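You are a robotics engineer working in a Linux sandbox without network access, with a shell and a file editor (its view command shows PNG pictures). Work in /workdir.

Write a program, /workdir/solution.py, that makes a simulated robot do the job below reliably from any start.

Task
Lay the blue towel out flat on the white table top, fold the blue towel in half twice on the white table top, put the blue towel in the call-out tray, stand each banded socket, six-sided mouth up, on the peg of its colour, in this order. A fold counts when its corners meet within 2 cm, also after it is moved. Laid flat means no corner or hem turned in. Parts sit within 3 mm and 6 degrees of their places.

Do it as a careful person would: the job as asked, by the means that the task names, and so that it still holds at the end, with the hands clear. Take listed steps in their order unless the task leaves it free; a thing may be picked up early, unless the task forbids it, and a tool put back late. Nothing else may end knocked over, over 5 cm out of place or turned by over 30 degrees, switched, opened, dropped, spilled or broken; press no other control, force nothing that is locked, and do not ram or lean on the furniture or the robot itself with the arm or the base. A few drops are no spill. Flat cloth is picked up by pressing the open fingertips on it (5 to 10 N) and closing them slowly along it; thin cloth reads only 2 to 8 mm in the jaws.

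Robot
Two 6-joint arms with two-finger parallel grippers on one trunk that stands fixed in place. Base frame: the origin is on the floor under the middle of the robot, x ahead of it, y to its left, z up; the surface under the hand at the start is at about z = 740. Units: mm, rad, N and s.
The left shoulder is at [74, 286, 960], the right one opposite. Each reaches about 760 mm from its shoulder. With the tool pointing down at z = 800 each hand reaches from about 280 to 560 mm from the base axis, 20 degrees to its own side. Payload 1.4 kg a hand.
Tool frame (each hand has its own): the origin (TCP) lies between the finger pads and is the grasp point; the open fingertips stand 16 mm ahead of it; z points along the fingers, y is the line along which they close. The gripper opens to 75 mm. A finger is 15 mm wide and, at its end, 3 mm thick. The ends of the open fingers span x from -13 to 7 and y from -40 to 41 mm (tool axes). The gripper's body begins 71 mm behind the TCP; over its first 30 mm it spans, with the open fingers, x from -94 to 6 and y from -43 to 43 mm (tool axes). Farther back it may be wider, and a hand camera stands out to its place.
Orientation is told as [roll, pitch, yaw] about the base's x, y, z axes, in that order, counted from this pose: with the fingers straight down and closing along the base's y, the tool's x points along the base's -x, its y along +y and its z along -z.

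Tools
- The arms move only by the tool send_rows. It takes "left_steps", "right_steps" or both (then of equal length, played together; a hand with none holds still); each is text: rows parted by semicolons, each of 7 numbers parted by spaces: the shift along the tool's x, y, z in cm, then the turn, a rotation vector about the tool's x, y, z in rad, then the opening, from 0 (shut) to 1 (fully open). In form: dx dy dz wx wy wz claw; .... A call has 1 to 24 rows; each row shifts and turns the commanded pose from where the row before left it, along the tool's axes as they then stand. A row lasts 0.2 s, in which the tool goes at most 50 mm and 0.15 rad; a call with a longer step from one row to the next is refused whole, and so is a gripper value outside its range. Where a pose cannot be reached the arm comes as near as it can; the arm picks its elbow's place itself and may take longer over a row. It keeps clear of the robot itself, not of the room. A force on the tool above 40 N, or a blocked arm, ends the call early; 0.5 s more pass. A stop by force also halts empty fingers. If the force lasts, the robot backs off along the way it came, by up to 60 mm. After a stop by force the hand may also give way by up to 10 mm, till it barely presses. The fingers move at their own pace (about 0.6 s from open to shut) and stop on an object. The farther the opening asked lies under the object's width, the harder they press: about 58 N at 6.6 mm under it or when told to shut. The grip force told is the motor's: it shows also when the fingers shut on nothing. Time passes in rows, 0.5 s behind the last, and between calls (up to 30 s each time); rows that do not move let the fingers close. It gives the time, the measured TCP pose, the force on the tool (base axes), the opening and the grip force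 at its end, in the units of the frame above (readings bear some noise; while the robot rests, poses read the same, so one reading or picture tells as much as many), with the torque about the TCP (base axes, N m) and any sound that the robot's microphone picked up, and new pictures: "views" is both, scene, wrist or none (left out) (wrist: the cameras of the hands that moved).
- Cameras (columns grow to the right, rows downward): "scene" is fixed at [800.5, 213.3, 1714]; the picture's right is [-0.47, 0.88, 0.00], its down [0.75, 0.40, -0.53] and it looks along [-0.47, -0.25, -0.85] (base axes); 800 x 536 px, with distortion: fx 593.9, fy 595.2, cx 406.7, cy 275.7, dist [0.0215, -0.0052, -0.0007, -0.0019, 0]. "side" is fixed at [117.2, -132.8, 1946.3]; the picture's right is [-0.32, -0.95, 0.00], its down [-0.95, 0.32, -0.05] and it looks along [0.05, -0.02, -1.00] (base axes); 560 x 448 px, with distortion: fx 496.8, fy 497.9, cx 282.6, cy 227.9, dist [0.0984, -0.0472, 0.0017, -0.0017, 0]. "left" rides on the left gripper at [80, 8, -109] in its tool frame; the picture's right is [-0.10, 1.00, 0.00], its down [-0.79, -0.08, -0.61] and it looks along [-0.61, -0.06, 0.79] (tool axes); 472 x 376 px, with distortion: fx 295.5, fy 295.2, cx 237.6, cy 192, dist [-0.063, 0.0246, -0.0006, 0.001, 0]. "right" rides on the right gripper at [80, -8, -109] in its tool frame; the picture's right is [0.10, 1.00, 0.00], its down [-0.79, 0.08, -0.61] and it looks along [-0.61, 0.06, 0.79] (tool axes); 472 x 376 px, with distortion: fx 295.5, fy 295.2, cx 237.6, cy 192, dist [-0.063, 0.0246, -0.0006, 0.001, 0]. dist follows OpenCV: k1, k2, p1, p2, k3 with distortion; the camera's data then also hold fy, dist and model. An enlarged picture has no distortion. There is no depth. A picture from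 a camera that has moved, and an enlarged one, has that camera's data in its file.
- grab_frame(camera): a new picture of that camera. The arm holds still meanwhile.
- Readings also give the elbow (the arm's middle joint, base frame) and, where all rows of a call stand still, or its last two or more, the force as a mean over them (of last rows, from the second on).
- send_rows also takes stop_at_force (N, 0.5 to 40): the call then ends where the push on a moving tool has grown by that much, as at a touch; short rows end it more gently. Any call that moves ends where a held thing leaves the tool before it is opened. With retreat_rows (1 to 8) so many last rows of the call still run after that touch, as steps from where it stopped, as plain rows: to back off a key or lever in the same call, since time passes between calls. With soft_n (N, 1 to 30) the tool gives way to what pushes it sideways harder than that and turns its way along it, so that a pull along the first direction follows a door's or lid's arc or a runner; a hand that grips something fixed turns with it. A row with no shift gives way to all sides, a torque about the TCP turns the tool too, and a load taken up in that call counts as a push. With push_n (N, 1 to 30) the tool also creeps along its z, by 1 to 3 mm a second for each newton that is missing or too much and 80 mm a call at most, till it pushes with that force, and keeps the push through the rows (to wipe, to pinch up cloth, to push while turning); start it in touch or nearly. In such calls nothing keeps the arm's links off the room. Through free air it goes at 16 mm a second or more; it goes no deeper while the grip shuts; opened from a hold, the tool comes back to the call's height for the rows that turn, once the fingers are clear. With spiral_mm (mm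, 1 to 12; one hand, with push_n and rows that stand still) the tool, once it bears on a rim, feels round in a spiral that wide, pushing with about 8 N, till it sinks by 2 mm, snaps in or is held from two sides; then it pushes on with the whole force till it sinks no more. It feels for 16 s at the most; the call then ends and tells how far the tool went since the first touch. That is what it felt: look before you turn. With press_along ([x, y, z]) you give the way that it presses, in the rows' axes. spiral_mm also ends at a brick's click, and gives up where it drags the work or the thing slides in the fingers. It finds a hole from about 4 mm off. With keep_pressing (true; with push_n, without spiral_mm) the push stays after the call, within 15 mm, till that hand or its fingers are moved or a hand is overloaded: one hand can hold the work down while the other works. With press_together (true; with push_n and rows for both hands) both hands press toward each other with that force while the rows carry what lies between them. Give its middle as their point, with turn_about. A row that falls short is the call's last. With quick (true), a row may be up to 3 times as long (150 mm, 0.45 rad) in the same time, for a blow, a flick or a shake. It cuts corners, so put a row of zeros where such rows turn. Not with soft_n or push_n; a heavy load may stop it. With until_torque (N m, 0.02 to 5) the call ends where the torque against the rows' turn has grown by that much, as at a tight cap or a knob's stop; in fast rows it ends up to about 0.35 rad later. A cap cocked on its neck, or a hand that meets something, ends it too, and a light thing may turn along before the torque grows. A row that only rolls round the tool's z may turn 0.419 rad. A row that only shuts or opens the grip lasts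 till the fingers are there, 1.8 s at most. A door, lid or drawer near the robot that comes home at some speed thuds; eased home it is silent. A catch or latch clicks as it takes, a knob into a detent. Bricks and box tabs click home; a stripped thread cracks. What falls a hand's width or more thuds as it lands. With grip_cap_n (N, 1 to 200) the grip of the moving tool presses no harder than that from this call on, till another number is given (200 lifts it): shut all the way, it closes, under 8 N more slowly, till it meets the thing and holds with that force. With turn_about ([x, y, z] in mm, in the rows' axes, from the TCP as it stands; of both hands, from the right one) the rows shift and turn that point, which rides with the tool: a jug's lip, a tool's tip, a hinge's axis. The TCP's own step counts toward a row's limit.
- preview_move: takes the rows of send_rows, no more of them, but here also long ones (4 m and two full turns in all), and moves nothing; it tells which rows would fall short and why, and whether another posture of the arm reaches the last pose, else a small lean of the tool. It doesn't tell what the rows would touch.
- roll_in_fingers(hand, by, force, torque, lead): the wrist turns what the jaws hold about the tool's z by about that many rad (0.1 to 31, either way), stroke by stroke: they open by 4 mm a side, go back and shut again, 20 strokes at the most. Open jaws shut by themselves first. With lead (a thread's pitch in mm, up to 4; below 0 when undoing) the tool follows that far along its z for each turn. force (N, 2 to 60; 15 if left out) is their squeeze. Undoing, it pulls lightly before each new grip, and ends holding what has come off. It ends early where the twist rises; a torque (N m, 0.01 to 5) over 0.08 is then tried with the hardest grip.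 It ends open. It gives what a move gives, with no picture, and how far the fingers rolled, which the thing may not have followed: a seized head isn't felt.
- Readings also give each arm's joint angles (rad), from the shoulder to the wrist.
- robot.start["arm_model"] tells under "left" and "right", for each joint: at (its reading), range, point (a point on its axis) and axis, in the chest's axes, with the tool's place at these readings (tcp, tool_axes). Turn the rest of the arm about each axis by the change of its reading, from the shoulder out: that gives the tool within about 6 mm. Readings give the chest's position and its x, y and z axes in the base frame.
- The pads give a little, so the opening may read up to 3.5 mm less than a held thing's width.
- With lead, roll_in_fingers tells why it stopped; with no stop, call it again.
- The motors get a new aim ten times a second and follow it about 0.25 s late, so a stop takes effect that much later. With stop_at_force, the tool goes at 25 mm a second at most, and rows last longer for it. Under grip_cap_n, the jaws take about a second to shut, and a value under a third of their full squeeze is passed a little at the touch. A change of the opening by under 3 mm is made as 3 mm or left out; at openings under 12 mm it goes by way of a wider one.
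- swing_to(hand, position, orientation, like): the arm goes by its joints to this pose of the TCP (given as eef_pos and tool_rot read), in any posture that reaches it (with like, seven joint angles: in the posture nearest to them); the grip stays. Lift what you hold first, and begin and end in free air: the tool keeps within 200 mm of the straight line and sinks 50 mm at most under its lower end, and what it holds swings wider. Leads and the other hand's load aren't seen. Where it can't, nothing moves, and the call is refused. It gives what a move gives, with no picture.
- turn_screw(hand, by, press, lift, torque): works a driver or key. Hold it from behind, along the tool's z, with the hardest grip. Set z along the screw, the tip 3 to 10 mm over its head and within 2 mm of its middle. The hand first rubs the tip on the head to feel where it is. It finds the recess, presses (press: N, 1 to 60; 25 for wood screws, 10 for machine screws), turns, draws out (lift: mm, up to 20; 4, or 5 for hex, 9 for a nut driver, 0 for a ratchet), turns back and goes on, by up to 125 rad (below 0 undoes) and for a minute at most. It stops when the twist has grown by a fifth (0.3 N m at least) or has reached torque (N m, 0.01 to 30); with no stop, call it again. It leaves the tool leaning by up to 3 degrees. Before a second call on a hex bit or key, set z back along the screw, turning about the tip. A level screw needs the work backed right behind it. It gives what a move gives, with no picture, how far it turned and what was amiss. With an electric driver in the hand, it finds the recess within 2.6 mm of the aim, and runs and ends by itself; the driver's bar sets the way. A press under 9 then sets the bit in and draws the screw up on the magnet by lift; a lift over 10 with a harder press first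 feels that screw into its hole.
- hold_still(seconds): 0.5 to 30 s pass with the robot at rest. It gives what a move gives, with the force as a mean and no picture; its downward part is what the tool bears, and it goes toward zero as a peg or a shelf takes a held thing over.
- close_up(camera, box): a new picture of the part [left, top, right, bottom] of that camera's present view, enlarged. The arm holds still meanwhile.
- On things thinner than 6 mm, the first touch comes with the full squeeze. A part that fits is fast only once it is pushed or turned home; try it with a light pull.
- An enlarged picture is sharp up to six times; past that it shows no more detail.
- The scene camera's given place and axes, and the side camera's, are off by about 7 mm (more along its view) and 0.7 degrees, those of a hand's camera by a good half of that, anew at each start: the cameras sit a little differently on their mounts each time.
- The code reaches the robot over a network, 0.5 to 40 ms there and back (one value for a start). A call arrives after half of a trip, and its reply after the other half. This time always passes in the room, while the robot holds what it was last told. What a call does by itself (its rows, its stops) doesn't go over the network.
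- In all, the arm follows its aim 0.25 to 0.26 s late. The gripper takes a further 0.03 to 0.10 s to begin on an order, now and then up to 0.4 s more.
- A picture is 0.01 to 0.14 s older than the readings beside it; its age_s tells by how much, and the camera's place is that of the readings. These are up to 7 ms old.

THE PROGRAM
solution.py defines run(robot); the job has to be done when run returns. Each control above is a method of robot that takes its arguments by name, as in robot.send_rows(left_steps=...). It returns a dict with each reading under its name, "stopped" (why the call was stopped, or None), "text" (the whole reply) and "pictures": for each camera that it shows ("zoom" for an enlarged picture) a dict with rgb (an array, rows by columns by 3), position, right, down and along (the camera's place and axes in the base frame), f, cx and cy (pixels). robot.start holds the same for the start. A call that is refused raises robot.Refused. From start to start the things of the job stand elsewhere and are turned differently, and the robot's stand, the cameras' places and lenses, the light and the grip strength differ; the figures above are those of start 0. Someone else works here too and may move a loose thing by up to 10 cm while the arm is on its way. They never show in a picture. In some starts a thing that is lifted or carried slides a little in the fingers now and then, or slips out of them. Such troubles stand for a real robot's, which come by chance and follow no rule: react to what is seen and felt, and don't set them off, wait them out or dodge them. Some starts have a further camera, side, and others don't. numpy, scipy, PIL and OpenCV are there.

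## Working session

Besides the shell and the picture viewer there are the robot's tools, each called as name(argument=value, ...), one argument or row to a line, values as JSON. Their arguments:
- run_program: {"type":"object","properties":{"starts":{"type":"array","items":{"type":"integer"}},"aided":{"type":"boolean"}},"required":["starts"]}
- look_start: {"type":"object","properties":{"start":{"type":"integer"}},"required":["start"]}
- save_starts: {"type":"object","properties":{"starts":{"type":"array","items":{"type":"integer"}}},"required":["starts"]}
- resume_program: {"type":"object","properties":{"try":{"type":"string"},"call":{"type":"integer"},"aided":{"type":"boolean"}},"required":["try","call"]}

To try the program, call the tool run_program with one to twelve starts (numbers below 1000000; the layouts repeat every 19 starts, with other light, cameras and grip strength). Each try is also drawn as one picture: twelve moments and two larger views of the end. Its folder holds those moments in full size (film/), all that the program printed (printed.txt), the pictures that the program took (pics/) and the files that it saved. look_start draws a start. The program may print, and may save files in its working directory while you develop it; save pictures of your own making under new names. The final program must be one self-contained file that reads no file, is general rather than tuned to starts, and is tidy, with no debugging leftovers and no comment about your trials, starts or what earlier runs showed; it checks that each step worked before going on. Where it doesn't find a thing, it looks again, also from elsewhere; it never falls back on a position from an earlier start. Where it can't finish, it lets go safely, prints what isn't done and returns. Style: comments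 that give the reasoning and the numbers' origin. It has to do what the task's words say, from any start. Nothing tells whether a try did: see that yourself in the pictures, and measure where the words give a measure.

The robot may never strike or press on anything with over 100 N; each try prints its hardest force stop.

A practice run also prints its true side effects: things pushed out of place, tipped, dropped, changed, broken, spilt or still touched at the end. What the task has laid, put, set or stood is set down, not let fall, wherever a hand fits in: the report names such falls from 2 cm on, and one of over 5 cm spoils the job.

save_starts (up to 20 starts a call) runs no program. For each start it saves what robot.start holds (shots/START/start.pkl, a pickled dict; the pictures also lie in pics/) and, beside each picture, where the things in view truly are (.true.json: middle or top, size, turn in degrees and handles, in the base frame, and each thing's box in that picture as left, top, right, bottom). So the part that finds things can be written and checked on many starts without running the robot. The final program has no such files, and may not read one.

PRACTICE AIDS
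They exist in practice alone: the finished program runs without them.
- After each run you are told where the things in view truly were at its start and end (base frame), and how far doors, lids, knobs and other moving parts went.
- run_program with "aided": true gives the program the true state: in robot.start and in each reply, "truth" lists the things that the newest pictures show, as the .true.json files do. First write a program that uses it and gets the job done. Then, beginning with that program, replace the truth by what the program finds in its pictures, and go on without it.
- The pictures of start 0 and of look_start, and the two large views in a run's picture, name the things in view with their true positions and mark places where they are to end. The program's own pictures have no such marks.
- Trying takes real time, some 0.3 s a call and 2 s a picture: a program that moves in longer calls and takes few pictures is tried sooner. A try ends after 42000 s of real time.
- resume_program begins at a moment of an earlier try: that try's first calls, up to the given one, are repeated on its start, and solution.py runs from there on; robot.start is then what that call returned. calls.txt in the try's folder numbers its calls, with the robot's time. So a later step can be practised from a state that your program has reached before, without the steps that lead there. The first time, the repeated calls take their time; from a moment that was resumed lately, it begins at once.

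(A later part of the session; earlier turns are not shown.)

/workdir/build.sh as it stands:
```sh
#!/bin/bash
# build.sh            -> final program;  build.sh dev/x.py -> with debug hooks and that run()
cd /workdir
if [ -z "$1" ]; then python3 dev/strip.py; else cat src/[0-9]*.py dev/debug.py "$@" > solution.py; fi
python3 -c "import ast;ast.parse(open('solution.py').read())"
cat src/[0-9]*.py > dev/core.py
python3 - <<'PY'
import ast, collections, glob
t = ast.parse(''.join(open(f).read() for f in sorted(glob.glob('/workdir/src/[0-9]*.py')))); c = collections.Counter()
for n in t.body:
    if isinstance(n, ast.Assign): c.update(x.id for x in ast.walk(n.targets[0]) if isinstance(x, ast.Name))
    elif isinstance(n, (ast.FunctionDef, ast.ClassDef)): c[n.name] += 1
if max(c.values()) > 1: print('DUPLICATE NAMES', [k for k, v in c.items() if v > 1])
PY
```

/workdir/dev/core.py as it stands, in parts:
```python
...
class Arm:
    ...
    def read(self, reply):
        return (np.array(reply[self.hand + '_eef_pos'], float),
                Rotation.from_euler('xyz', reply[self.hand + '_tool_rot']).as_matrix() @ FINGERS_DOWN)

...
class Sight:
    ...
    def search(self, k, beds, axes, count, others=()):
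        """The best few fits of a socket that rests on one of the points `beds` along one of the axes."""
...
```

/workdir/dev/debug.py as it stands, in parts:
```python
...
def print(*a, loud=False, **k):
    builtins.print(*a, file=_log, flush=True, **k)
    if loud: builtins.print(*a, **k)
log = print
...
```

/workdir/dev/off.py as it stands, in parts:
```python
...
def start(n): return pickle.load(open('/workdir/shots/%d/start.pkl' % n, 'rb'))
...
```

```bash
cd /workdir && cat > dev/p51.py <<'EOF'
def run(robot):
    print('clock', robot.start['clock'], loud=True)
EOF
./build.sh dev/p51.py; cd dev; cat > s4.py <<'EOF'
"""right hand in inward lays: pinches used, corner against the tip when hung / over / down, outcome"""
import sys, glob, re, pickle, numpy as np
rows = []
for run in sys.argv[1:]:
  for d in sorted(glob.glob('/workdir/runs/%s_start*' % run)):
    L = open(d + '/log.txt').read().split('\n'); lane = pickle.load(open(d + '/state.pkl', 'rb'))['lane']; tips = {}; cur = None; A = np.array([lane['out'], lane['side'], [0, 0, 1]]); f = lambda v: ','.join('%.0f' % x for x in v); presses = []
    for l in L:
        if l.startswith('  #'):
            for h, p, o in re.findall(r'([lr]) (\[[-\d,]+\]) F\S+ o([\d.]+)', l):
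                tips[h] = np.array(eval(p), float)
                if h == 'r': op = o
                if h == 'r' and ' r8 r ' in l and float(o) > 40 and tips[h][2] < 760: presses.append((tips[h], o))
        if l.startswith('near hem'): presses = []; c0 = c
        m = re.search(r'towel (\[\[\S+\]\])', l)
        if not m: continue
        c = np.array(eval(m.group(1)), float)
        if l.startswith('SNAP over') and presses:
            j = int(np.linalg.norm(c - tips['r'], axis=1).argmin()); cur = '%s:%s pinch%d %s o%s over %s far %.0f' % (d[-11:], l.split()[2], len(presses), f(A @ (c0[j] - presses[-1][0])), op, f(A @ (c[j] - tips['r'])), (A @ (c[j ^ 1] - tips['r']))[0])
        elif cur and l.startswith('SNAP down'): cur += ' down %s' % f(A @ (c[j] - tips['r'])); s = np.linalg.norm(c[j] - c[j ^ 1])
        elif cur and not l.startswith('SNAP'):
            if s > 180: rows.append((s, cur + ' %.0f>%.0f' % (s, np.linalg.norm(c[j] - c[j ^ 1]))))
            cur = None
for s, r in sorted(rows): print(r.replace('_start', '/'))
EOF
python3 s4.py 131 147
```

```text
147/49:219 pinch2 -29,8,4 o2.3 over -2,10,-40 far 197 down 13,3,-11 181>218
147/57:665 pinch1 -24,16,0 o2.3 over -2,12,-15 far 193 down -6,11,-10 187>257
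147/57:494 pinch1 -7,14,1 o2.9 over 16,5,-35 far 210 down 13,8,-11 187>184
147/89:331 pinch1 -20,13,-3 o2.3 over -6,10,-40 far 203 down -5,16,-11 189>185
147/83:665 pinch2 -33,7,-3 o2.2 over -0,7,-38 far 205 down -5,11,-11 190>192
147/89:275 pinch1 -20,7,-3 o2.3 over -8,9,-38 far 202 down -4,4,-12 193>193
147/57:410 pinch1 -8,8,0 o2.1 over 12,-2,-39 far 216 down 7,-21,-11 193>193
147/50:263 pinch1 -46,17,1 o2.2 over -17,24,-15 far 141 down -24,24,-8 193>197
147/38:291 pinch1 -12,40,1 o2.3 over 10,36,14 far 208 down 10,36,15 194>280
131/66:329 pinch1 -8,10,-1 o1.8 over -1,4,-14 far 199 down -1,4,-11 194>269
147/50:438 pinch1 -29,17,1 o2.3 over -13,23,-29 far 199 down -14,23,-9 199>193
131/89:272 pinch1 -20,14,-2 o2.3 over -19,13,-37 far 197 down -16,18,-11 199>187
131/42:444 pinch1 -7,8,4 o2.1 over 11,10,-10 far 222 down 11,12,-9 202>239
147/49:605 pinch1 -24,22,4 o2.3 over 1,18,-9 far 210 down -2,19,-5 202>244
131/42:260 pinch1 -6,11,3 o2.1 over 12,21,-10 far 227 down 11,19,-10 203>258
131/57:242 pinch2 -23,16,1 o2.3 over 7,10,-28 far 205 down -5,5,-9 204>289
131/89:197 pinch1 -19,5,-2 o2.6 over -22,4,-34 far 202 down -20,10,-12 208>203
147/83:281 pinch1 -26,5,-2 o2.2 over 1,13,-17 far 224 down -1,7,-10 209>229
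147/57:328 pinch1 -26,10,-2 o12.0 over -0,8,-21 far 213 down -12,9,-9 211>212
131/66:432 pinch2 -23,15,1 o2.1 over 7,22,-16 far 228 down 5,18,-10 211>277
147/43:437 pinch1 -19,4,-1 o2.7 over 1,11,-19 far 222 down -2,4,-10 214>274
147/48:343 pinch1 -21,21,-1 o2.2 over -2,17,-16 far 216 down -5,16,-11 214>273
147/50:524 pinch1 -24,19,1 o2.3 over -18,14,-31 far 195 down -33,9,-12 214>230
131/42:580 pinch1 -12,6,4 o2.1 over 5,13,-11 far 232 down 5,13,-10 215>279
147/49:153 pinch1 -28,15,5 o2.3 over -0,14,-10 far 228 down -1,16,-9 215>261
147/43:342 pinch1 -35,5,-2 o2.4 over -4,7,-22 far 214 down -16,10,-9 216>261
131/42:168 pinch1 -20,16,3 o2.3 over 3,16,-12 far 223 down 2,16,-11 216>275
147/41:529 pinch1 -38,10,0 o2.2 over -6,8,-20 far 219 down -16,10,-9 217>259
131/81:409 pinch1 -21,12,10 o2.2 over -0,10,5 far 223 down -3,11,6 218>279
131/83:334 pinch1 -20,6,-3 o2.2 over 4,16,-16 far 226 down -1,10,-11 218>250
131/83:436 pinch1 -14,9,-2 o2.2 over 6,13,-18 far 223 down 0,12,-12 218>276
147/43:255 pinch1 -37,4,-1 o2.4 over -2,7,-22 far 224 down -16,9,-11 219>244
147/83:595 pinch1 -17,6,-3 o2.2 over 5,17,-20 far 221 down -17,19,-12 220>220
131/40:570 pinch1 -31,10,0 o2.2 over 3,8,-20 far 228 down -9,7,-10 220>295
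147/89:557 pinch1 -34,18,0 o2.3 over -12,17,-16 far 195 down -18,17,-10 221>277
131/60:172 pinch1 -35,12,-1 o2.3 over -4,11,-20 far 227 down -12,12,-12 223>294
131/57:179 pinch1 -22,15,4 o2.1 over -1,10,-15 far 230 down -2,10,-12 223>293
147/57:241 pinch1 -26,13,0 o2.3 over 0,11,-17 far 231 down -7,11,-9 223>237
147/44:510 pinch1 -33,10,0 o2.2 over -8,11,-14 far 224 down -13,12,-9 224>296
147/40:236 pinch1 -32,13,1 o2.2 over -7,12,-15 far 225 down -12,14,-9 224>294
131/83:582 pinch1 -35,10,-1 o2.2 over -10,10,-18 far 208 down -16,10,-8 225>282
147/57:182 pinch1 -30,7,1 o2.1 over 0,11,-15 far 231 down -4,11,-10 225>292
147/43:197 pinch1 -37,10,-1 o2.2 over -13,10,-19 far 217 down -16,11,-13 225>287
147/57:275 pinch1 -25,8,-2 o2.3 over -5,11,-15 far 232 down -5,10,-11 226>248
131/72:210 pinch1 -33,11,2 o2.6 over -4,10,-17 far 228 down -10,10,-11 226>296
147/38:348 pinch1 -20,6,16 o2.3 over -9,7,-8 far 227 down -10,8,0 226>277
131/40:484 pinch1 -30,11,6 o2.2 over -6,10,-14 far 226 down -11,10,-8 227>292
147/41:442 pinch1 -35,15,2 o2.2 over -9,12,-20 far 224 down -17,13,-11 227>272
147/43:307 pinch1 -37,3,-3 o2.4 over -4,11,-21 far 224 down -15,13,-11 228>295
147/50:381 pinch1 -44,14,1 o2.3 over -13,15,-18 far 217 down -22,14,-10 228>294
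147/41:492 pinch1 -33,7,0 o2.2 over -4,9,-20 far 228 down -17,11,-11 229>276
147/83:204 pinch1 -33,17,-3 o2.2 over -12,14,-21 far 218 down -19,14,-10 230>289
147/89:512 pinch1 -34,22,-1 o2.3 over -14,20,-18 far 218 down -21,19,-8 230>289
131/83:281 pinch1 -34,9,-3 o2.2 over -9,11,-16 far 220 down -13,11,-11 230>285
147/47:300 pinch1 -29,10,-1 o2.2 over -6,13,-16 far 235 down -9,13,-11 232>295
147/48:402 pinch1 -22,-8,16 o2.2 over -8,-5,-28 far 217 down -20,2,2 232>281
131/72:154 pinch1 -27,19,2 o2.2 over -6,11,-15 far 221 down -10,13,-10 232>292
131/71:247 pinch1 -39,16,1 o2.2 over -8,13,-18 far 217 down -19,14,-9 232>294
131/40:312 pinch1 -25,12,11 o2.2 over -9,12,-14 far 228 down -12,11,-9 233>293
131/40:653 pinch1 -27,12,8 o2.2 over -7,9,-14 far 227 down -11,9,-9 233>293
131/83:657 pinch1 -35,16,1 o2.2 over -11,19,-18 far 222 down -17,18,-11 234>283
131/89:146 pinch1 -38,13,-2 o2.3 over -13,11,-19 far 217 down -21,11,-9 235>290
147/41:213 pinch1 -35,11,0 o2.2 over -3,13,-20 far 229 down -14,15,-11 236>296
147/40:324 pinch1 -30,13,1 o2.2 over -6,13,-16 far 231 down -11,13,-10 236>297
147/41:156 pinch1 -33,9,12 o2.2 over -5,11,-21 far 227 down -17,12,-11 236>295
147/47:219 pinch1 -24,13,6 o2.4 over 0,10,-21 far 233 down -11,10,-10 237>294
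131/40:397 pinch1 -29,10,0 o2.2 over -0,9,-20 far 231 down -11,8,-9 237>295
147/47:412 pinch1 -28,10,-1 o2.4 over -2,12,-20 far 233 down -11,12,-10 238>295
```

run_program(
  starts=[47],
  aided=true,
)

```text
start 47: the program ran to its end; ended at 0 s after 0 calls; force stops 0; side effects: none; picture: runs/148_start47/film.png
truly, at the start (base frame, mm): blue towel middle [375.0, -292.0, 770.0], its own corners [[497.0, -221.0, 746.0], [415.0, -276.0, 741.0], [281.0, -332.0, 741.0], [333.0, -221.0, 741.0]], 18% lying open; white table top top [304.0, -474.0, 740.0], turned 45.0 degrees; call-out tray top [678.0, -70.0, 744.0], turned -135.0 degrees; red banded socket middle [432.0, 4.0, 755.0], turned 54.0 degrees; blue banded socket middle [461.0, 91.0, 755.0], turned 104.0 degrees; green banded socket middle [539.0, 146.0, 755.0], turned 156.0 degrees; yellow banded socket middle [312.0, -94.0, 755.0], turned 121.0 degrees; purple banded socket middle [425.0, 56.0, 755.0], turned -127.0 degrees; orange banded socket middle [572.0, 200.0, 755.0], turned -135.0 degrees; white banded socket middle [496.0, 60.0, 755.0], turned -154.0 degrees; black banded socket middle [359.0, -9.0, 755.0], turned 46.0 degrees; pink banded socket middle [478.0, 146.0, 755.0], turned -133.0 degrees
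truly, at the end (base frame, mm): blue towel middle [375.0, -292.0, 770.0], its own corners [[497.0, -221.0, 746.0], [415.0, -276.0, 741.0], [281.0, -332.0, 741.0], [333.0, -221.0, 741.0]], 18% lying open; white table top top [304.0, -474.0, 740.0], turned 45.0 degrees; call-out tray top [678.0, -70.0, 744.0], turned -135.0 degrees; red banded socket middle [432.0, 4.0, 755.0], turned 54.0 degrees; blue banded socket middle [461.0, 91.0, 755.0], turned 104.0 degrees; green banded socket middle [539.0, 146.0, 755.0], turned 156.0 degrees; yellow banded socket middle [312.0, -94.0, 755.0], turned 121.0 degrees; purple banded socket middle [425.0, 56.0, 755.0], turned -127.0 degrees; orange banded socket middle [572.0, 200.0, 755.0], turned -135.0 degrees; white banded socket middle [496.0, 60.0, 755.0], turned -154.0 degrees; black banded socket middle [359.0, -9.0, 755.0], turned 46.0 degrees; pink banded socket middle [478.0, 146.0, 755.0], turned -133.0 degrees
clock 0.0
```

```bash
cd /workdir; ls; wc -l src/*.py; cat src/62_lay.py
```

```text
build.sh
dev
pics
runs
shots
solution.py
src
start0
tmp
   148 src/10_geometry.py
    87 src/20_view.py
   334 src/30_rig.py
   268 src/40_rail.py
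    78 src/45_table.py
   211 src/50_outline.py
   265 src/60_towel.py
   335 src/62_lay.py
   292 src/64_fold.py
   203 src/70_sight.py
   309 src/72_sockets.py
   231 src/74_handle.py
    98 src/80_job.py
  2859 total


# ----------------------------------------------------------------------------------------------
# Laying the towel out flat
# ----------------------------------------------------------------------------------------------

BITE = 18.0      # how far over its tip a hanging corner is taken
JAMMED = 8.0     # the jaws read no more than this on thin cloth (task)
TIP_Z = 1030.0   # just over the shoulders, where level fingers reach freely
HANG_Z = 1500.0  # from here the longest hang ends at TIP_Z
GRIP_INSET = 19.0  # from a side hem to the middle of the pinch
LONGEST_HEM_SPAN = TOWEL_LONG - 4  # hands that stand farther apart hold a diagonal
CURLED, TURNED_IN = 8.0, 12.5  # by how much a corner falls short of the hems' crossing; the least that folds over is 15 mm
NEARLY_FLAT = 0.955  # share of the area; with less of it open, a corner that is turned in falsifies the diagonals
CLEAR_FACE = 5.0  # a smaller difference between the diagonals can come from how the towel was laid
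DROP = TOWEL_SHORT - HELD  # how far the towel hangs under a pinched long hem


class Laying(Cloth):
    """Hangs the towel from a long hem and draws it onto the table, till it lies flat.

    What hung lowest comes to lie cleanly. So the towel is first drawn outward, which leaves
    clean corners on the near side, and then by those toward the robot.
    """

    def __init__(self, shop):
        super().__init__(shop)
        self.known_corner, self.missed_corners = None, []
        self.random = np.random.default_rng(0)  # varies the choice of corner, so that a failure is not repeated

    def lay_out(self, anew):
        """Returns the flat towel's outline. With `anew`, it is not left as it lies even if that is flat."""
        lane, tries, last, area, face = self.lane, 0, None, 0.0, None
        while not self.shop.out_of_time(0.7):  # the rest of the time is for folding and for the sockets
            outlines = self.survey()
            outline, gain = outlines[0], outlines[0].area / TOWEL_AREA - area
            area += gain
            box, short_by, blunt = self.flaws(outline)
            # At first sight the towel is turned over unless its face is clearly right; later only if it is clearly wrong.
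            least = CLEAR_FACE if face is None else -CLEAR_FACE
            if area > NEARLY_FLAT:
                face = self.face_sign(outline) + (face or 0) / 2  # earlier looks count too, for a single one can be unclear
            turn_over = face is not None and face < least and not self.shop.out_of_time(0.5)
            log('flat? short by %s area %.3f blunt %s turn %s' % (fmt(short_by), area, fmt(blunt), turn_over))
            keep = not (anew or turn_over)
            if keep and self.is_flat(outline, TURNED_IN if last == 'pressed' else CURLED):
                return outline
            if keep and last != 'pressed' and self.is_flat(outline, 25):
                for k in np.flatnonzero(blunt >= CURLED):
                    self.press_corner(outline, box[k], unit(unit(box[k - 1] - box[k]) + unit(box[k - 3] - box[k])))
                last = 'pressed'
                continue
            anew, far_good = False, abs(short_by[2]) < 13 and blunt[2:].max() < 17
            ends = [outline.extreme(-lane.out + way * lane.side) for way in (-1, 1)]
            if far_good and not turn_over and area > 0.86 and (last == 'inward' or last == 'wiped' and gain > 0.01):
                self.smooth_near_hem(outline, ends)
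                last = 'wiped'
                continue
            open_enough = (area > 0.55 and dist(*ends) > 0.72 * TOWEL_LONG
                           or last == 'outward' and area > 0.45 and dist(*ends) > 0.88 * TOWEL_LONG)
            grips = [self.plan_pinch(outline, hand, end, heading(ends[1] - ends[0])) for hand, end in zip(HANDS, ends)] \
                if open_enough and tries < 3 else [None]
            if all(grips):
                corners = self.likely_corners(outlines)
                sharp = all(any(dist(c.point, end) < 12 and c.trust > 0.2 for c in corners) for end in ends)
                log('near hem', fmt(ends), '%.0f' % dist(*ends), last, sharp)
                span = self.pinch_corners({hand: grip[1:] for hand, grip in zip(HANDS, grips)}) \
                    and self.hang(DROP + 70, taut=abs(dist(*ends) - TOWEL_LONG) < 8)
                whole_hem = span and abs(span + 2 * GRIP_INSET - TOWEL_LONG) < 25
                tries += 0.3 if whole_hem else 1
                inward = whole_hem and not turn_over and (last == 'outward' or last == 'wiped' and sharp and far_good)
            else:
                tries, inward, face = 0, False, None
                span = self.take_any_corner(outlines) and self.take_lowest_corner() and self.take_long_hem()
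            last = 'inward' if inward else 'outward'
            log('LAY', last, span)
            if not (span and (self.lay_inward(span) if inward else self.lay_outward(span))):
                last = face = None
                self.put_down()
            elif not inward and face is not None:  # laying it outward turns the towel over
                face = -face
        raise GiveUp('the towel would not lie flat')

    def face_sign(self, outline):
        """By how much the diagonal from the near left corner is the longer one; this tells which face is up.

        The towel's weave makes one diagonal 5 to 25 mm shorter, and its corners curl once they have been creased.
        The near left corner ends on top of the packet, so it must not be one of these.
        """
        box = outline.rectangle(self.lane.side)
        from_left, from_right = (np.ptp(outline.rim @ unit(box[k + 2] - box[k])) for k in (0, 1))
        log('diagonals %.1f' % (from_left - from_right))
        return from_left - from_right

    def flaws(self, outline):
        """The corners from the near left on, how short the sides are and how blunt the corners.
        A hem turned in makes a side short, a corner turned in leaves it blunt."""
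        box = outline.rectangle(self.lane.side)
        return box, np.tile([TOWEL_LONG, TOWEL_SHORT], 2) - dist(box, np.roll(box, -1, 0)), dist(box[:, None], outline.rim).min(1)

    def is_flat(self, outline, bluntest=TURNED_IN):
        _, short_by, blunt = self.flaws(outline)
        return outline.area > 0.975 * TOWEL_AREA and -18 < short_by.min() and short_by.max() < 10 and blunt.max() < bluntest

    def press_corner(self, outline, corner, inward):
        """A corner that was creased stands up. The shut fingers find the cloth's height, skim out over the corner and press it down."""
        rig, first, last = self.rig, corner + 40 * inward, corner + 6 * inward
        choices = [(abs(lean) + abs(turn) / 2, hand, aim(yaw, lean)) for hand in HANDS for turn in (0, 0.5, -0.5, 1.0, -1.0)
                   for yaw in heading(inward) + turn + np.array([-0.5, 0.5]) * np.pi
                   for lean in [rig.least_lean(hand, [first, last, first + 100 * UP], yaw)] if lean is not None]
        if not (choices and self.shop.free_for_fingers(np.array([first, last])).all()):
            return
        _, hand, R = min(choices, key=lambda choice: choice[0])
        exact = self.aim_at(outline, {hand: (first, R)}, 100)
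        if exact and self.touch_down(exact, 0.0, WIPE_FORCE):
            tip = rig.tip(hand) + 6 * UP
            rig.move({hand: [(tip, R), (tip + last - first, R)]}, speed=SLOW)
            rig.set_jaws(hand, [0] * 10, **self.pressing([hand], PINCH_FORCE))
            rig.shift(hand, 50 * UP, speed=120)
        log('pressed corner', hand, fmt(corner))
        self.park([hand])

    def smooth_near_hem(self, outline, ends):
        """Wipes out what the pinches have left of their ridges. Near the chest, the fingers tilt to stay clear of it."""
        rig, lane, poses = self.rig, self.lane, {}
        room = np.clip(min(self.shop.edge.depth(ends).min() - 10, ((ends - lane.origin) @ lane.out).min() + 12), 0, 35)
        for hand, end in zip(HANDS, ends):
            spot = outline.pinch_spot(end, aim(heading(lane.side)), 0, INSET, self.shop.free_for_fingers)
            if spot is None:
                return
            axes = [trailing(aim(heading(lane.side), lean), lane.out, tilt) for lean in np.arange(0, 0.85, 0.1) for tilt in (0, 0.2, 0.4, 0.6)]
            R = next((R for R in axes if all(rig.room(hand, spot - step * lane.out, R) > 0.06 for step in (0, room))), None)
            poses[hand] = None if R is None else self.aim_at_corner(hand, end, spot, R, 0, INSET - 2)
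            if poses[hand] is None:
                return
        if self.touch_down(poses, 0.0, WIPE_FORCE):
            self.wipe([(room / 8, 2.5, 0)] * 8)

    def likely_corners(self, outlines):
        """The first outline's corners. One that lies on the table is in the same place in all views."""
        corners = outlines[0].corners()
        for other in outlines[1:]:
            seconds = other.corners()
            for corner in corners:
                same = [c.trust for c in seconds if dist(c.point, corner.point) < 12]
                corner.trust = (corner.trust + max(same, default=0.0)) / 2
        return corners

    def take_any_corner(self, outlines):
        """The right hand pinches what looks most like a corner; the nearer it is, the longer the towel hangs.
        Smooth cloth is preferred, as a pinch through folds keeps the towel bunched.

        What it cannot reach, the left hand takes, so as to put it down in the lane.
        """
        outline, corners = outlines[0], self.likely_corners(outlines)
        for hand in ('right', 'left'):
            choices = []
            for corner in corners:
                grip = self.plan_pinch(outline, hand, corner.point, heading(corner.point - outline.middle) + np.pi / 2)
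                if grip:
                    known = self.known_corner is not None and dist(corner.point, self.known_corner) < 65
                    missed = sum(dist(corner.point, point) < 25 for point in self.missed_corners)
                    rough = min(outline.sharpest_line(grip[2], reach=45, inset=7, percent=97), 0.05)
                    worth = corner.trust + 0.3 * known - missed - 12 * rough + dist(corner.point, outline.middle) / 600 - grip[0] / 200
                    choices.append((worth + self.random.uniform(0, 0.2), corner.point, grip[1:]))
            if choices:
                _, point, grip = max(choices, key=lambda choice: choice[0])
                taken = self.pinch_corners({hand: grip})
                self.known_corner, self.missed_corners = None, [] if taken else self.missed_corners + [point]
                return taken and hand == 'right'
        return False

    def hanging_place(self):
        """A spot over the lane that is far enough from both shoulders for level fingers."""
        spots = np.array([self.lane.place(out, side) for out in range(100, 300, 20) for side in range(0, 400, 20)])
        cost = (np.abs(dist(spots, SHOULDER['left']) - 590) + 2 * np.maximum(320 - dist(spots, SHOULDER['right']), 0)
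                + 2 * np.maximum(dist(spots, SHOULDER['right']) - 400, 0) + np.maximum(150 - self.shop.gap(spots), 0))
        return spots[cost.argmin()]

    def take_lowest_corner(self):
        """Wherever the towel hangs from, its lowest point is a corner. The left hand takes that in the air."""
        rig, place = self.rig, self.hanging_place()
        yaw = heading(place - SHOULDER['right'])
        clear = 200 if self.lane.gap(rig.tip('right')) < 30 else LONGEST_HANG
        if not self.carry({'right': [rig.within_reach('right', at_height(rig.tip('right'), TABLE_Z + clear), rig.axes('right')),
                                     (at_height(place, max(1200, TABLE_Z + clear)), aim(yaw, 1.1)), (at_height(place, HANG_Z), aim(yaw, 1.95))]}, speed=200):
            return False
        yaw, lowest = heading(place - SHOULDER['left']), at_height(place, TIP_Z)
        for twist in (0.7, -1.4, 1.05, 0):
            rig.jaws['left'] = FULL_OPENING
            held, views = rig.tip('right'), []
            for turn, back in ((0, 220), (-0.6, 190), (0.5, 190), (0, 90)):
                lean = 1.5 if back > 100 else 1.6 + max(lowest[2] - 1020, 0) / 550
                R = aim(yaw + (-0.1 if turn > 0 else turn), lean)  # facing it from the right, the wrist would meet the post
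                rig.move({'left': rig.way_to('left', lowest - back * aim(yaw + turn, lean)[:, 2], R)}, speed=240, rest=1)
                views.append(rig.look('left'))
                if turn >= 0:
                    lowest = lowest_point(views, held, lambda view, points: rig.clear_of_fingers('left', view, points))
                if not self.holds('right'):
                    return False
                too_high = 200 if lowest is None else min(lowest[2] - TIP_Z, 200)
                if too_high > 90 and held[2] > HANG_Z - 30:  # a short hang is lowered to the left hand
                    self.carry({'right': [(held - too_high * UP, rig.axes('right'))]}, speed=150)
                    lowest = at_height(place, TIP_Z)
                    break
                if lowest is None:
                    return False
            else:
                log('lowest', fmt(lowest)); true_corners()
                rig.go('left', lowest + BITE * UP + 26 * R[:, 2], R, speed=100, rest=1)
                rig.set_jaws('left', [50, 25, 0, 0, 0])
                if self.holds('left') and rig.opening('left') < JAMMED:
                    return True
                # A corner that shows its face meets the jaws with its hems, and jams or springs out. So the towel is turned.
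                rig.set_jaws('left', [FULL_OPENING] * 3)
                rig.shift('left', -160 * R[:, 2], speed=120)
                self.carry({'right': [(rig.tip('right'), rot(twist * UP) @ rig.axes('right'))]})
        return False

    def take_long_hem(self):
        """The left hand keeps its corner while the right one moves to the other end of its long hem.

        Held by a diagonal, the towel lies down as two triangles. The long hem must be the upper
        one's, since what lies on a hem stays draped over it when it is lifted; laying the towel
        outward instead puts the other triangle on top. Returns the hands' span.
        """
        rig, lane = self.rig, self.lane
        span = self.hang(DROP + 100)
        for _ in range(3):
            # Under a diagonal the side corners hang 170 to 250 mm deep.
            if not (span and self.carry(self.hem_poses(span, [(lane.depth, 290), (lane.depth, 255), (lane.depth - 150, 170), (60, 30), (40, 20)]), speed=130)):
                return None
            self.middle = lane.place(TOWEL_SHORT / 2, span / 2)
            outline, corner = self.free_hem_end(rig.tip('right'))
            if corner is None and outline.area > 0.65 * TOWEL_AREA:  # it was the hem already
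                return self.hang(DROP + 130)
            if corner is None and span > 330:
                if not (self.carry(self.hem_poses(span, [(60, 200), (15, 290)]), speed=170)
                        and self.carry(self.hem_poses(span, [(15, 255), (170, 165), (300, 30), (320, 20)],
                                                      [(15, 255), (110, 190), (150, 110), (150, 100)]), speed=130)):
                    return None
                released = rig.tip('right')
                self.let_go(['right'])
                self.park(['right'])
                outline, corner = self.free_hem_end(released)
            else:
                self.let_go(['right'])
            grip = corner is not None and self.plan_pinch(outline, 'right', corner, heading(corner - rig.tip('left')))
            if not (grip and self.pinch_corners({'right': grip[1:]})):
                break
            span = self.hang(DROP + 130)
            if not span or span < LONGEST_HEM_SPAN:
                return span
        else:
            return None
        # The kept corner is a true one. Hung from that next time, the towel comes down by a diagonal.
        if self.carry({'left': rig.carry_poses('left', [lane.place(70, 0, 2 * SET_DOWN)], heading(lane.side))}, speed=100):
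            self.known_corner = rig.tip('left')
            self.let_go(['left'])
        return None

    def free_hem_end(self, other):
        """An outline and a corner in it, away from the `other` one, from which a long hem runs uncovered to the left hand."""
        held = self.rig.tip('left')
        outlines = self.survey(park=False)
        choices = [(outline.hem_evidence(corner.point, held), corner.trust, outline, corner.point)
                   for outline in outlines for corner in outline.corners()
                   if 0.75 < np.linalg.norm(corner.point - held) / TOWEL_LONG < 1.03 and dist(corner.point, other) > 150]
        log('hem ends', ' '.join('%s %.2f %.2f' % (fmt(c[3]), c[0], c[1]) for c in choices))
        choices = [choice for choice in choices if choice[0] > 0.5 and not choice[2].runs_under(choice[3], held)]
        return max(choices, key=lambda choice: choice[0] + choice[1] / 2)[2:] if choices else (outlines[0], None)

    def hang(self, up, taut=False):
        """Lifts the towel between the hands and pulls it taut. Returns their span, or None if it slipped."""
        rig = self.rig
        span = np.linalg.norm(rig.tip('right') - rig.tip('left')) - (0 if taut else 10)
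        ends = self.hem_poses(span, [(150, up)])
        rise = max(TABLE_Z + 190 - min(rig.tip(hand)[2] for hand in HANDS), 0)
        if not self.carry({hand: [rig.within_reach(hand, rig.tip(hand) + rise * UP, rig.axes(hand))] + ends[hand] for hand in HANDS}, speed=170):
            return None
        if not all(rig.reached(hand, ends[hand][0][0]) for hand in HANDS) and not self.carry(ends):
            return None
        span = span if taut else self.stretch()
        log('span', span); rig.look('scene'); true_corners()
        return span

    def stretch(self):
        """The right hand creeps away till the cloth is taut. The push is told beyond the joints'
        friction, which would set off a stop by force at once."""
        rig, span = self.rig, 0.0
        while all(map(self.holds, HANDS)):
            line = rig.tip('right') - rig.tip('left')
            if np.linalg.norm(line) < span + 12 or np.linalg.norm(line) > TOWEL_DIAGONAL:
                return np.linalg.norm(line) - 12  # this much the pull has stretched it
            span = np.linalg.norm(line)
            rig.set_jaws('right', [0] * 12, push_n=4.0, press_along=(rig.axes('right').T @ unit(line)).tolist())
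        return None

    def lay_outward(self, span):
        """The lower hem meets the table on a gentle slope, which turns it backward wherever it hangs
        between 170 and 260 mm deep. How the held hem lands does not matter."""
        last = min(self.lane.depth - 40, 290)
        if not self.carry(self.hem_poses(span, [(10, 310), (10, 265), (145, 170), (last, 75), (last - 40, 20)]), speed=130):
            return False
        self.let_go(HANDS)
        self.middle = self.lane.place(TOWEL_SHORT / 2, span / 2)
        return True

    def lay_inward(self, span):
        """Draws the towel toward the robot. The hem hangs over the pinch's ridge like a flap; sinking
        a little backward at the end turns it forward, under the leading fingertips."""
        first = self.lane.depth
        last = max(first - 290, 90)  # the near hem ends 90 mm nearer than this
        touch = first - last - 190  # the rest of the way lays the hanging length down
        way = [(first, DROP + 40), (first, DROP + 18), (first - touch, DROP - 30), (last + 40, 62), (last, 50)]
        if not self.carry(self.hem_poses(span, way), speed=130):
            return False
        snap(self, 'over')
        down = self.hem_poses(span, [(last + 15, SET_DOWN)])
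        for hand, [(tip, R)] in down.items():  # level jaws, so that both fingertips bear
            lean = self.rig.least_lean(hand, [tip, tip - 50 * self.lane.out], yaw_of(R))
            down[hand] = [(tip, R if lean is None else aim(yaw_of(R), lean))]
        if not self.carry(down, speed=SLOW):
            return False
        snap(self, 'down')
        # A pinched ridge can hold together more firmly than the towel holds on the table. So the fingertips
        # spread it as they pinched it, the trailing ones at rest, before they wipe the rest flat.
        opening = PINCH_OPENING + 8
        self.rig.set_jaws(HANDS, [0] * 8, **self.pressing(HANDS, PINCH_FORCE))
        self.slide_jaws(HANDS, opening, PINCH_FORCE, lambda a, b: np.r_[(a - b) / 2 * self.lane.out, 0, 0, 0])
        snap(self, 'spread')
        self.rig.set_jaws(HANDS, [opening] * 4, **self.pressing(HANDS, WIPE_FORCE))
        self.wipe([(4.5, 1.2, opening)] * 10)
        self.middle = self.lane.place(TOWEL_SHORT / 2, span / 2)
        return True
```

```bash
cd /workdir; cat src/80_job.py; diff tmp/src_131/62_lay.py src/62_lay.py
```

```text
# ----------------------------------------------------------------------------------------------
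# The job
# ----------------------------------------------------------------------------------------------

TIME_LIMIT = 6000.0  # s; four times what the job usually takes


class Shop:
    """What is known of the workplace: the tray, the table's edge, the sockets and the towel's lane."""

    def __init__(self, rig, calibration):
        self.rig, self.rail = rig, calibration.rail
        self.edge = TableEdge(self.rail, [fitted for name, _, fitted, _ in calibration.sightings if name in HANDS]
                              + [self.rail.seen_from(view) for view in rig.fixed.values()])
        self.sockets = {}
        self.lane = None
        self.bay_filling = 0.0
        rig.ground = self.ground

    def gap(self, points, but=None):
        """Distance on the table to the tray or the nearest socket's side."""
        gaps = [self.rail.tray_gap(points)] + [dist(points, place) - 14 for k, place in self.sockets.items() if k != but]
        return np.min(gaps, 0)

    def ground(self, points):
        """Height of what stands near the points."""
        heights = [np.where(self.rail.tray_gap(points) < 25, RAIL_Z + PEG_HEIGHT - 1, TABLE_Z)]
        heights += [np.where(dist(points, place) < 39, place[2] + HALF_LENGTH + 1, TABLE_Z) for place in self.sockets.values()]
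        return np.max(heights, 0)

    def out_of_time(self, share=1.0):
        return self.rig.reply['clock'] > share * TIME_LIMIT

    def follow_tray(self):
        """Checks in the fixed cameras whether the tray has been moved, and notes its new place if so."""
        rail, fits = self.rail, []
        for name in self.rig.fixed:
            view = self.rig.look_at(name, rail.place([(x, y, 0) for x in (-140, 120) for y in (-260, 260)]))
            score, found = search_rail(view, rail.origin, 120, rail.yaw + np.radians(np.arange(-30, 31, 3)))
            fit, shift, turn = Sight(view, found.origin).fit_rail(found, found.origin, 200)
            log('tray', name, '%.2f %.2f' % (score, fit), fmt(found.origin + shift - rail.origin, 1), '%.3f' % (found.yaw + turn - rail.yaw))
            if score > 0.2 and fit > 0.2:
                fits.append((fit, Rail(*(found.origin + shift)[:2], found.yaw + turn)))
        if fits and all(dist(found.place(PEGS), rail.place(PEGS)).max() > 6 for _, found in fits):
            self.rail = max(fits, key=lambda fit: fit[0])[1]

    def into_bay(self):
        """The bay's long axis, pointing away from the lane."""
        return self.rail.R[:, 1] * np.sign(self.rail.R[:, 1] @ (self.rail.origin - self.lane.place(0, TOWEL_LONG / 2)))

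    def free_for_fingers(self, points):
        in_bay = (np.abs(self.rail.local(points) - BAY_CENTRE)[..., :2] < BAY_HALF - 15).all(-1)
        return in_bay | (self.gap(points) > 20) & (self.edge.depth(points) > 8) & (chest_gap(at_height(points, 800)) > 10)

    def bed(self, points):
        """Height of what a thing at the points rests on: the table, the rail, or the bay's floor and what is in it."""
        on_rail = self.rail.local(points)[..., 0] < BAY_CENTRE[0] - BAY_HALF[0]
        return np.where(self.rail.tray_gap(points) > 0, TABLE_Z, np.where(on_rail, RAIL_Z, TABLE_Z + 4 + self.bay_filling))


def clear_lane(shop, sockets):
    """Chooses the towel's lane, and moves aside the sockets that the towel would sweep over."""
    sockets.survey(range(9))
    shop.lane = lane = Lane(shop.rail, shop.edge, shop.sockets.values())
    corners = [lane.place(out, side) for out in (0, lane.depth - 30) for side in (0, TOWEL_DIAGONAL)]
    corners.append(shop.rail.place(BAY_CENTRE) - BAY_HALF[1] * shop.into_bay())
    swept = cv2.convexHull(np.float32(np.vstack([Cloth(shop).survey()[0].rim, corners])[:, :2]))
    sockets.clear(lambda place, margin: -cv2.pointPolygonTest(swept, (float(place[0]), float(place[1])), True) < SOCKET_BERTH + margin)


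def let_go_safely(rig):
    """Lowers whatever is still held till it rests, and takes the hands away."""
    for hand in HANDS:
        if rig.jaws[hand] == 0 and rig.opening(hand) > 0.7:
            rig.go(hand, at_height(rig.tip(hand), min(rig.tip(hand)[2], CARRY_Z + HALF_LENGTH)), speed=100)
            rig.set_jaws(hand, [0] * 20, push_n=2.0, press_along=(rig.axes(hand).T @ -UP).tolist())
            rig.set_jaws(hand, [PINCH_OPENING] * 3)
    rig.park()


def run(robot):
    rig = Rig(robot)
    undone = 'the towel is not folded in the tray, and the sockets are not on their pegs'
    try:
        calibration = Calibration(rig)
        calibration.run()
        shop = Shop(rig, calibration)
        sockets = Sockets(shop)
        clear_lane(shop, sockets)
        Towel(shop).fold_into_tray()
        undone, shop.bay_filling = 'not all sockets are on their pegs', 10.0
        missing = sockets.stand_all()
        print('Not done: no socket stands on the peg for ' + ', '.join(missing) if missing else 'The job is done.')
    except (GiveUp, robot.Refused) as reason:
        print('Not done: %s (%s).' % (undone, reason))
    let_go_safely(rig)
38a39,40
>             # At first sight the towel is turned over unless its face is clearly right; later only if it is clearly wrong.
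>             least = CLEAR_FACE if face is None else -CLEAR_FACE
41,42c43
<             # A flat towel is turned over unless its face is clearly right; once on the way, only if it is clearly wrong.
<             turn_over = face is not None and face < (CLEAR_FACE if area > NEARLY_FLAT else -CLEAR_FACE) and not self.shop.out_of_time(0.5)
---
>             turn_over = face is not None and face < least and not self.shop.out_of_time(0.5)
102c103
<         return outline.area > 0.975 * TOWEL_AREA and np.abs(short_by).max() < 10 and blunt.max() < bluntest
---
>         return outline.area > 0.975 * TOWEL_AREA and -18 < short_by.min() and short_by.max() < 10 and blunt.max() < bluntest
120c121
<         rig.park([hand])
---
>         self.park([hand])
149a151
>         Smooth cloth is preferred, as a pinch through folds keeps the towel bunched.
161c163,164
<                     worth = corner.trust + known - missed + dist(corner.point, outline.middle) / 300 - grip[0] / 200
---
>                     rough = min(outline.sharpest_line(grip[2], reach=45, inset=7, percent=97), 0.05)
>                     worth = corner.trust + 0.3 * known - missed - 12 * rough + dist(corner.point, outline.middle) / 600 - grip[0] / 200
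231c234
<             outline, corner = self.free_hem_end(rig.tip('right'), 0.8)
---
>             outline, corner = self.free_hem_end(rig.tip('right'))
241,242c244,245
<                 rig.park(['right'])
<                 outline, corner = self.free_hem_end(released, 0.5)
---
>                 self.park(['right'])
>                 outline, corner = self.free_hem_end(released)
259c262
<     def free_hem_end(self, other, evidence):
---
>     def free_hem_end(self, other):
267c270
<         choices = [choice for choice in choices if choice[0] > evidence]
---
>         choices = [choice for choice in choices if choice[0] > 0.5 and not choice[2].runs_under(choice[3], held)]
317c320
<         for hand, [(tip, R)] in down.items():  # the leading fingertip goes a little lower, so that it surely draws the hem
---
>         for hand, [(tip, R)] in down.items():  # level jaws, so that both fingertips bear
319c322
<             down[hand] = [(tip, R if lean is None else trailing(aim(yaw_of(R), lean), -self.lane.out, 0.07))]
---
>             down[hand] = [(tip, R if lean is None else aim(yaw_of(R), lean))]
323c326,327
<         # The fingertips press on the cloth and open, the trailing ones at rest; then they wipe the ridge flat.
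---
>         # A pinched ridge can hold together more firmly than the towel holds on the table. So the fingertips
>         # spread it as they pinched it, the trailing ones at rest, before they wipe the rest flat.
325,326c329,333
<         self.rig.set_jaws(HANDS, [0] * 8, **self.pressing(HANDS, WIPE_FORCE + 0.5))
<         self.wipe([(opening / 16, 0, opening * k / 8) for k in range(1, 9)] + [(5, 1.5, opening)] * 8)
---
>         self.rig.set_jaws(HANDS, [0] * 8, **self.pressing(HANDS, PINCH_FORCE))
>         self.slide_jaws(HANDS, opening, PINCH_FORCE, lambda a, b: np.r_[(a - b) / 2 * self.lane.out, 0, 0, 0])
>         snap(self, 'spread')
>         self.rig.set_jaws(HANDS, [opening] * 4, **self.pressing(HANDS, WIPE_FORCE))
>         self.wipe([(4.5, 1.2, opening)] * 10)
```

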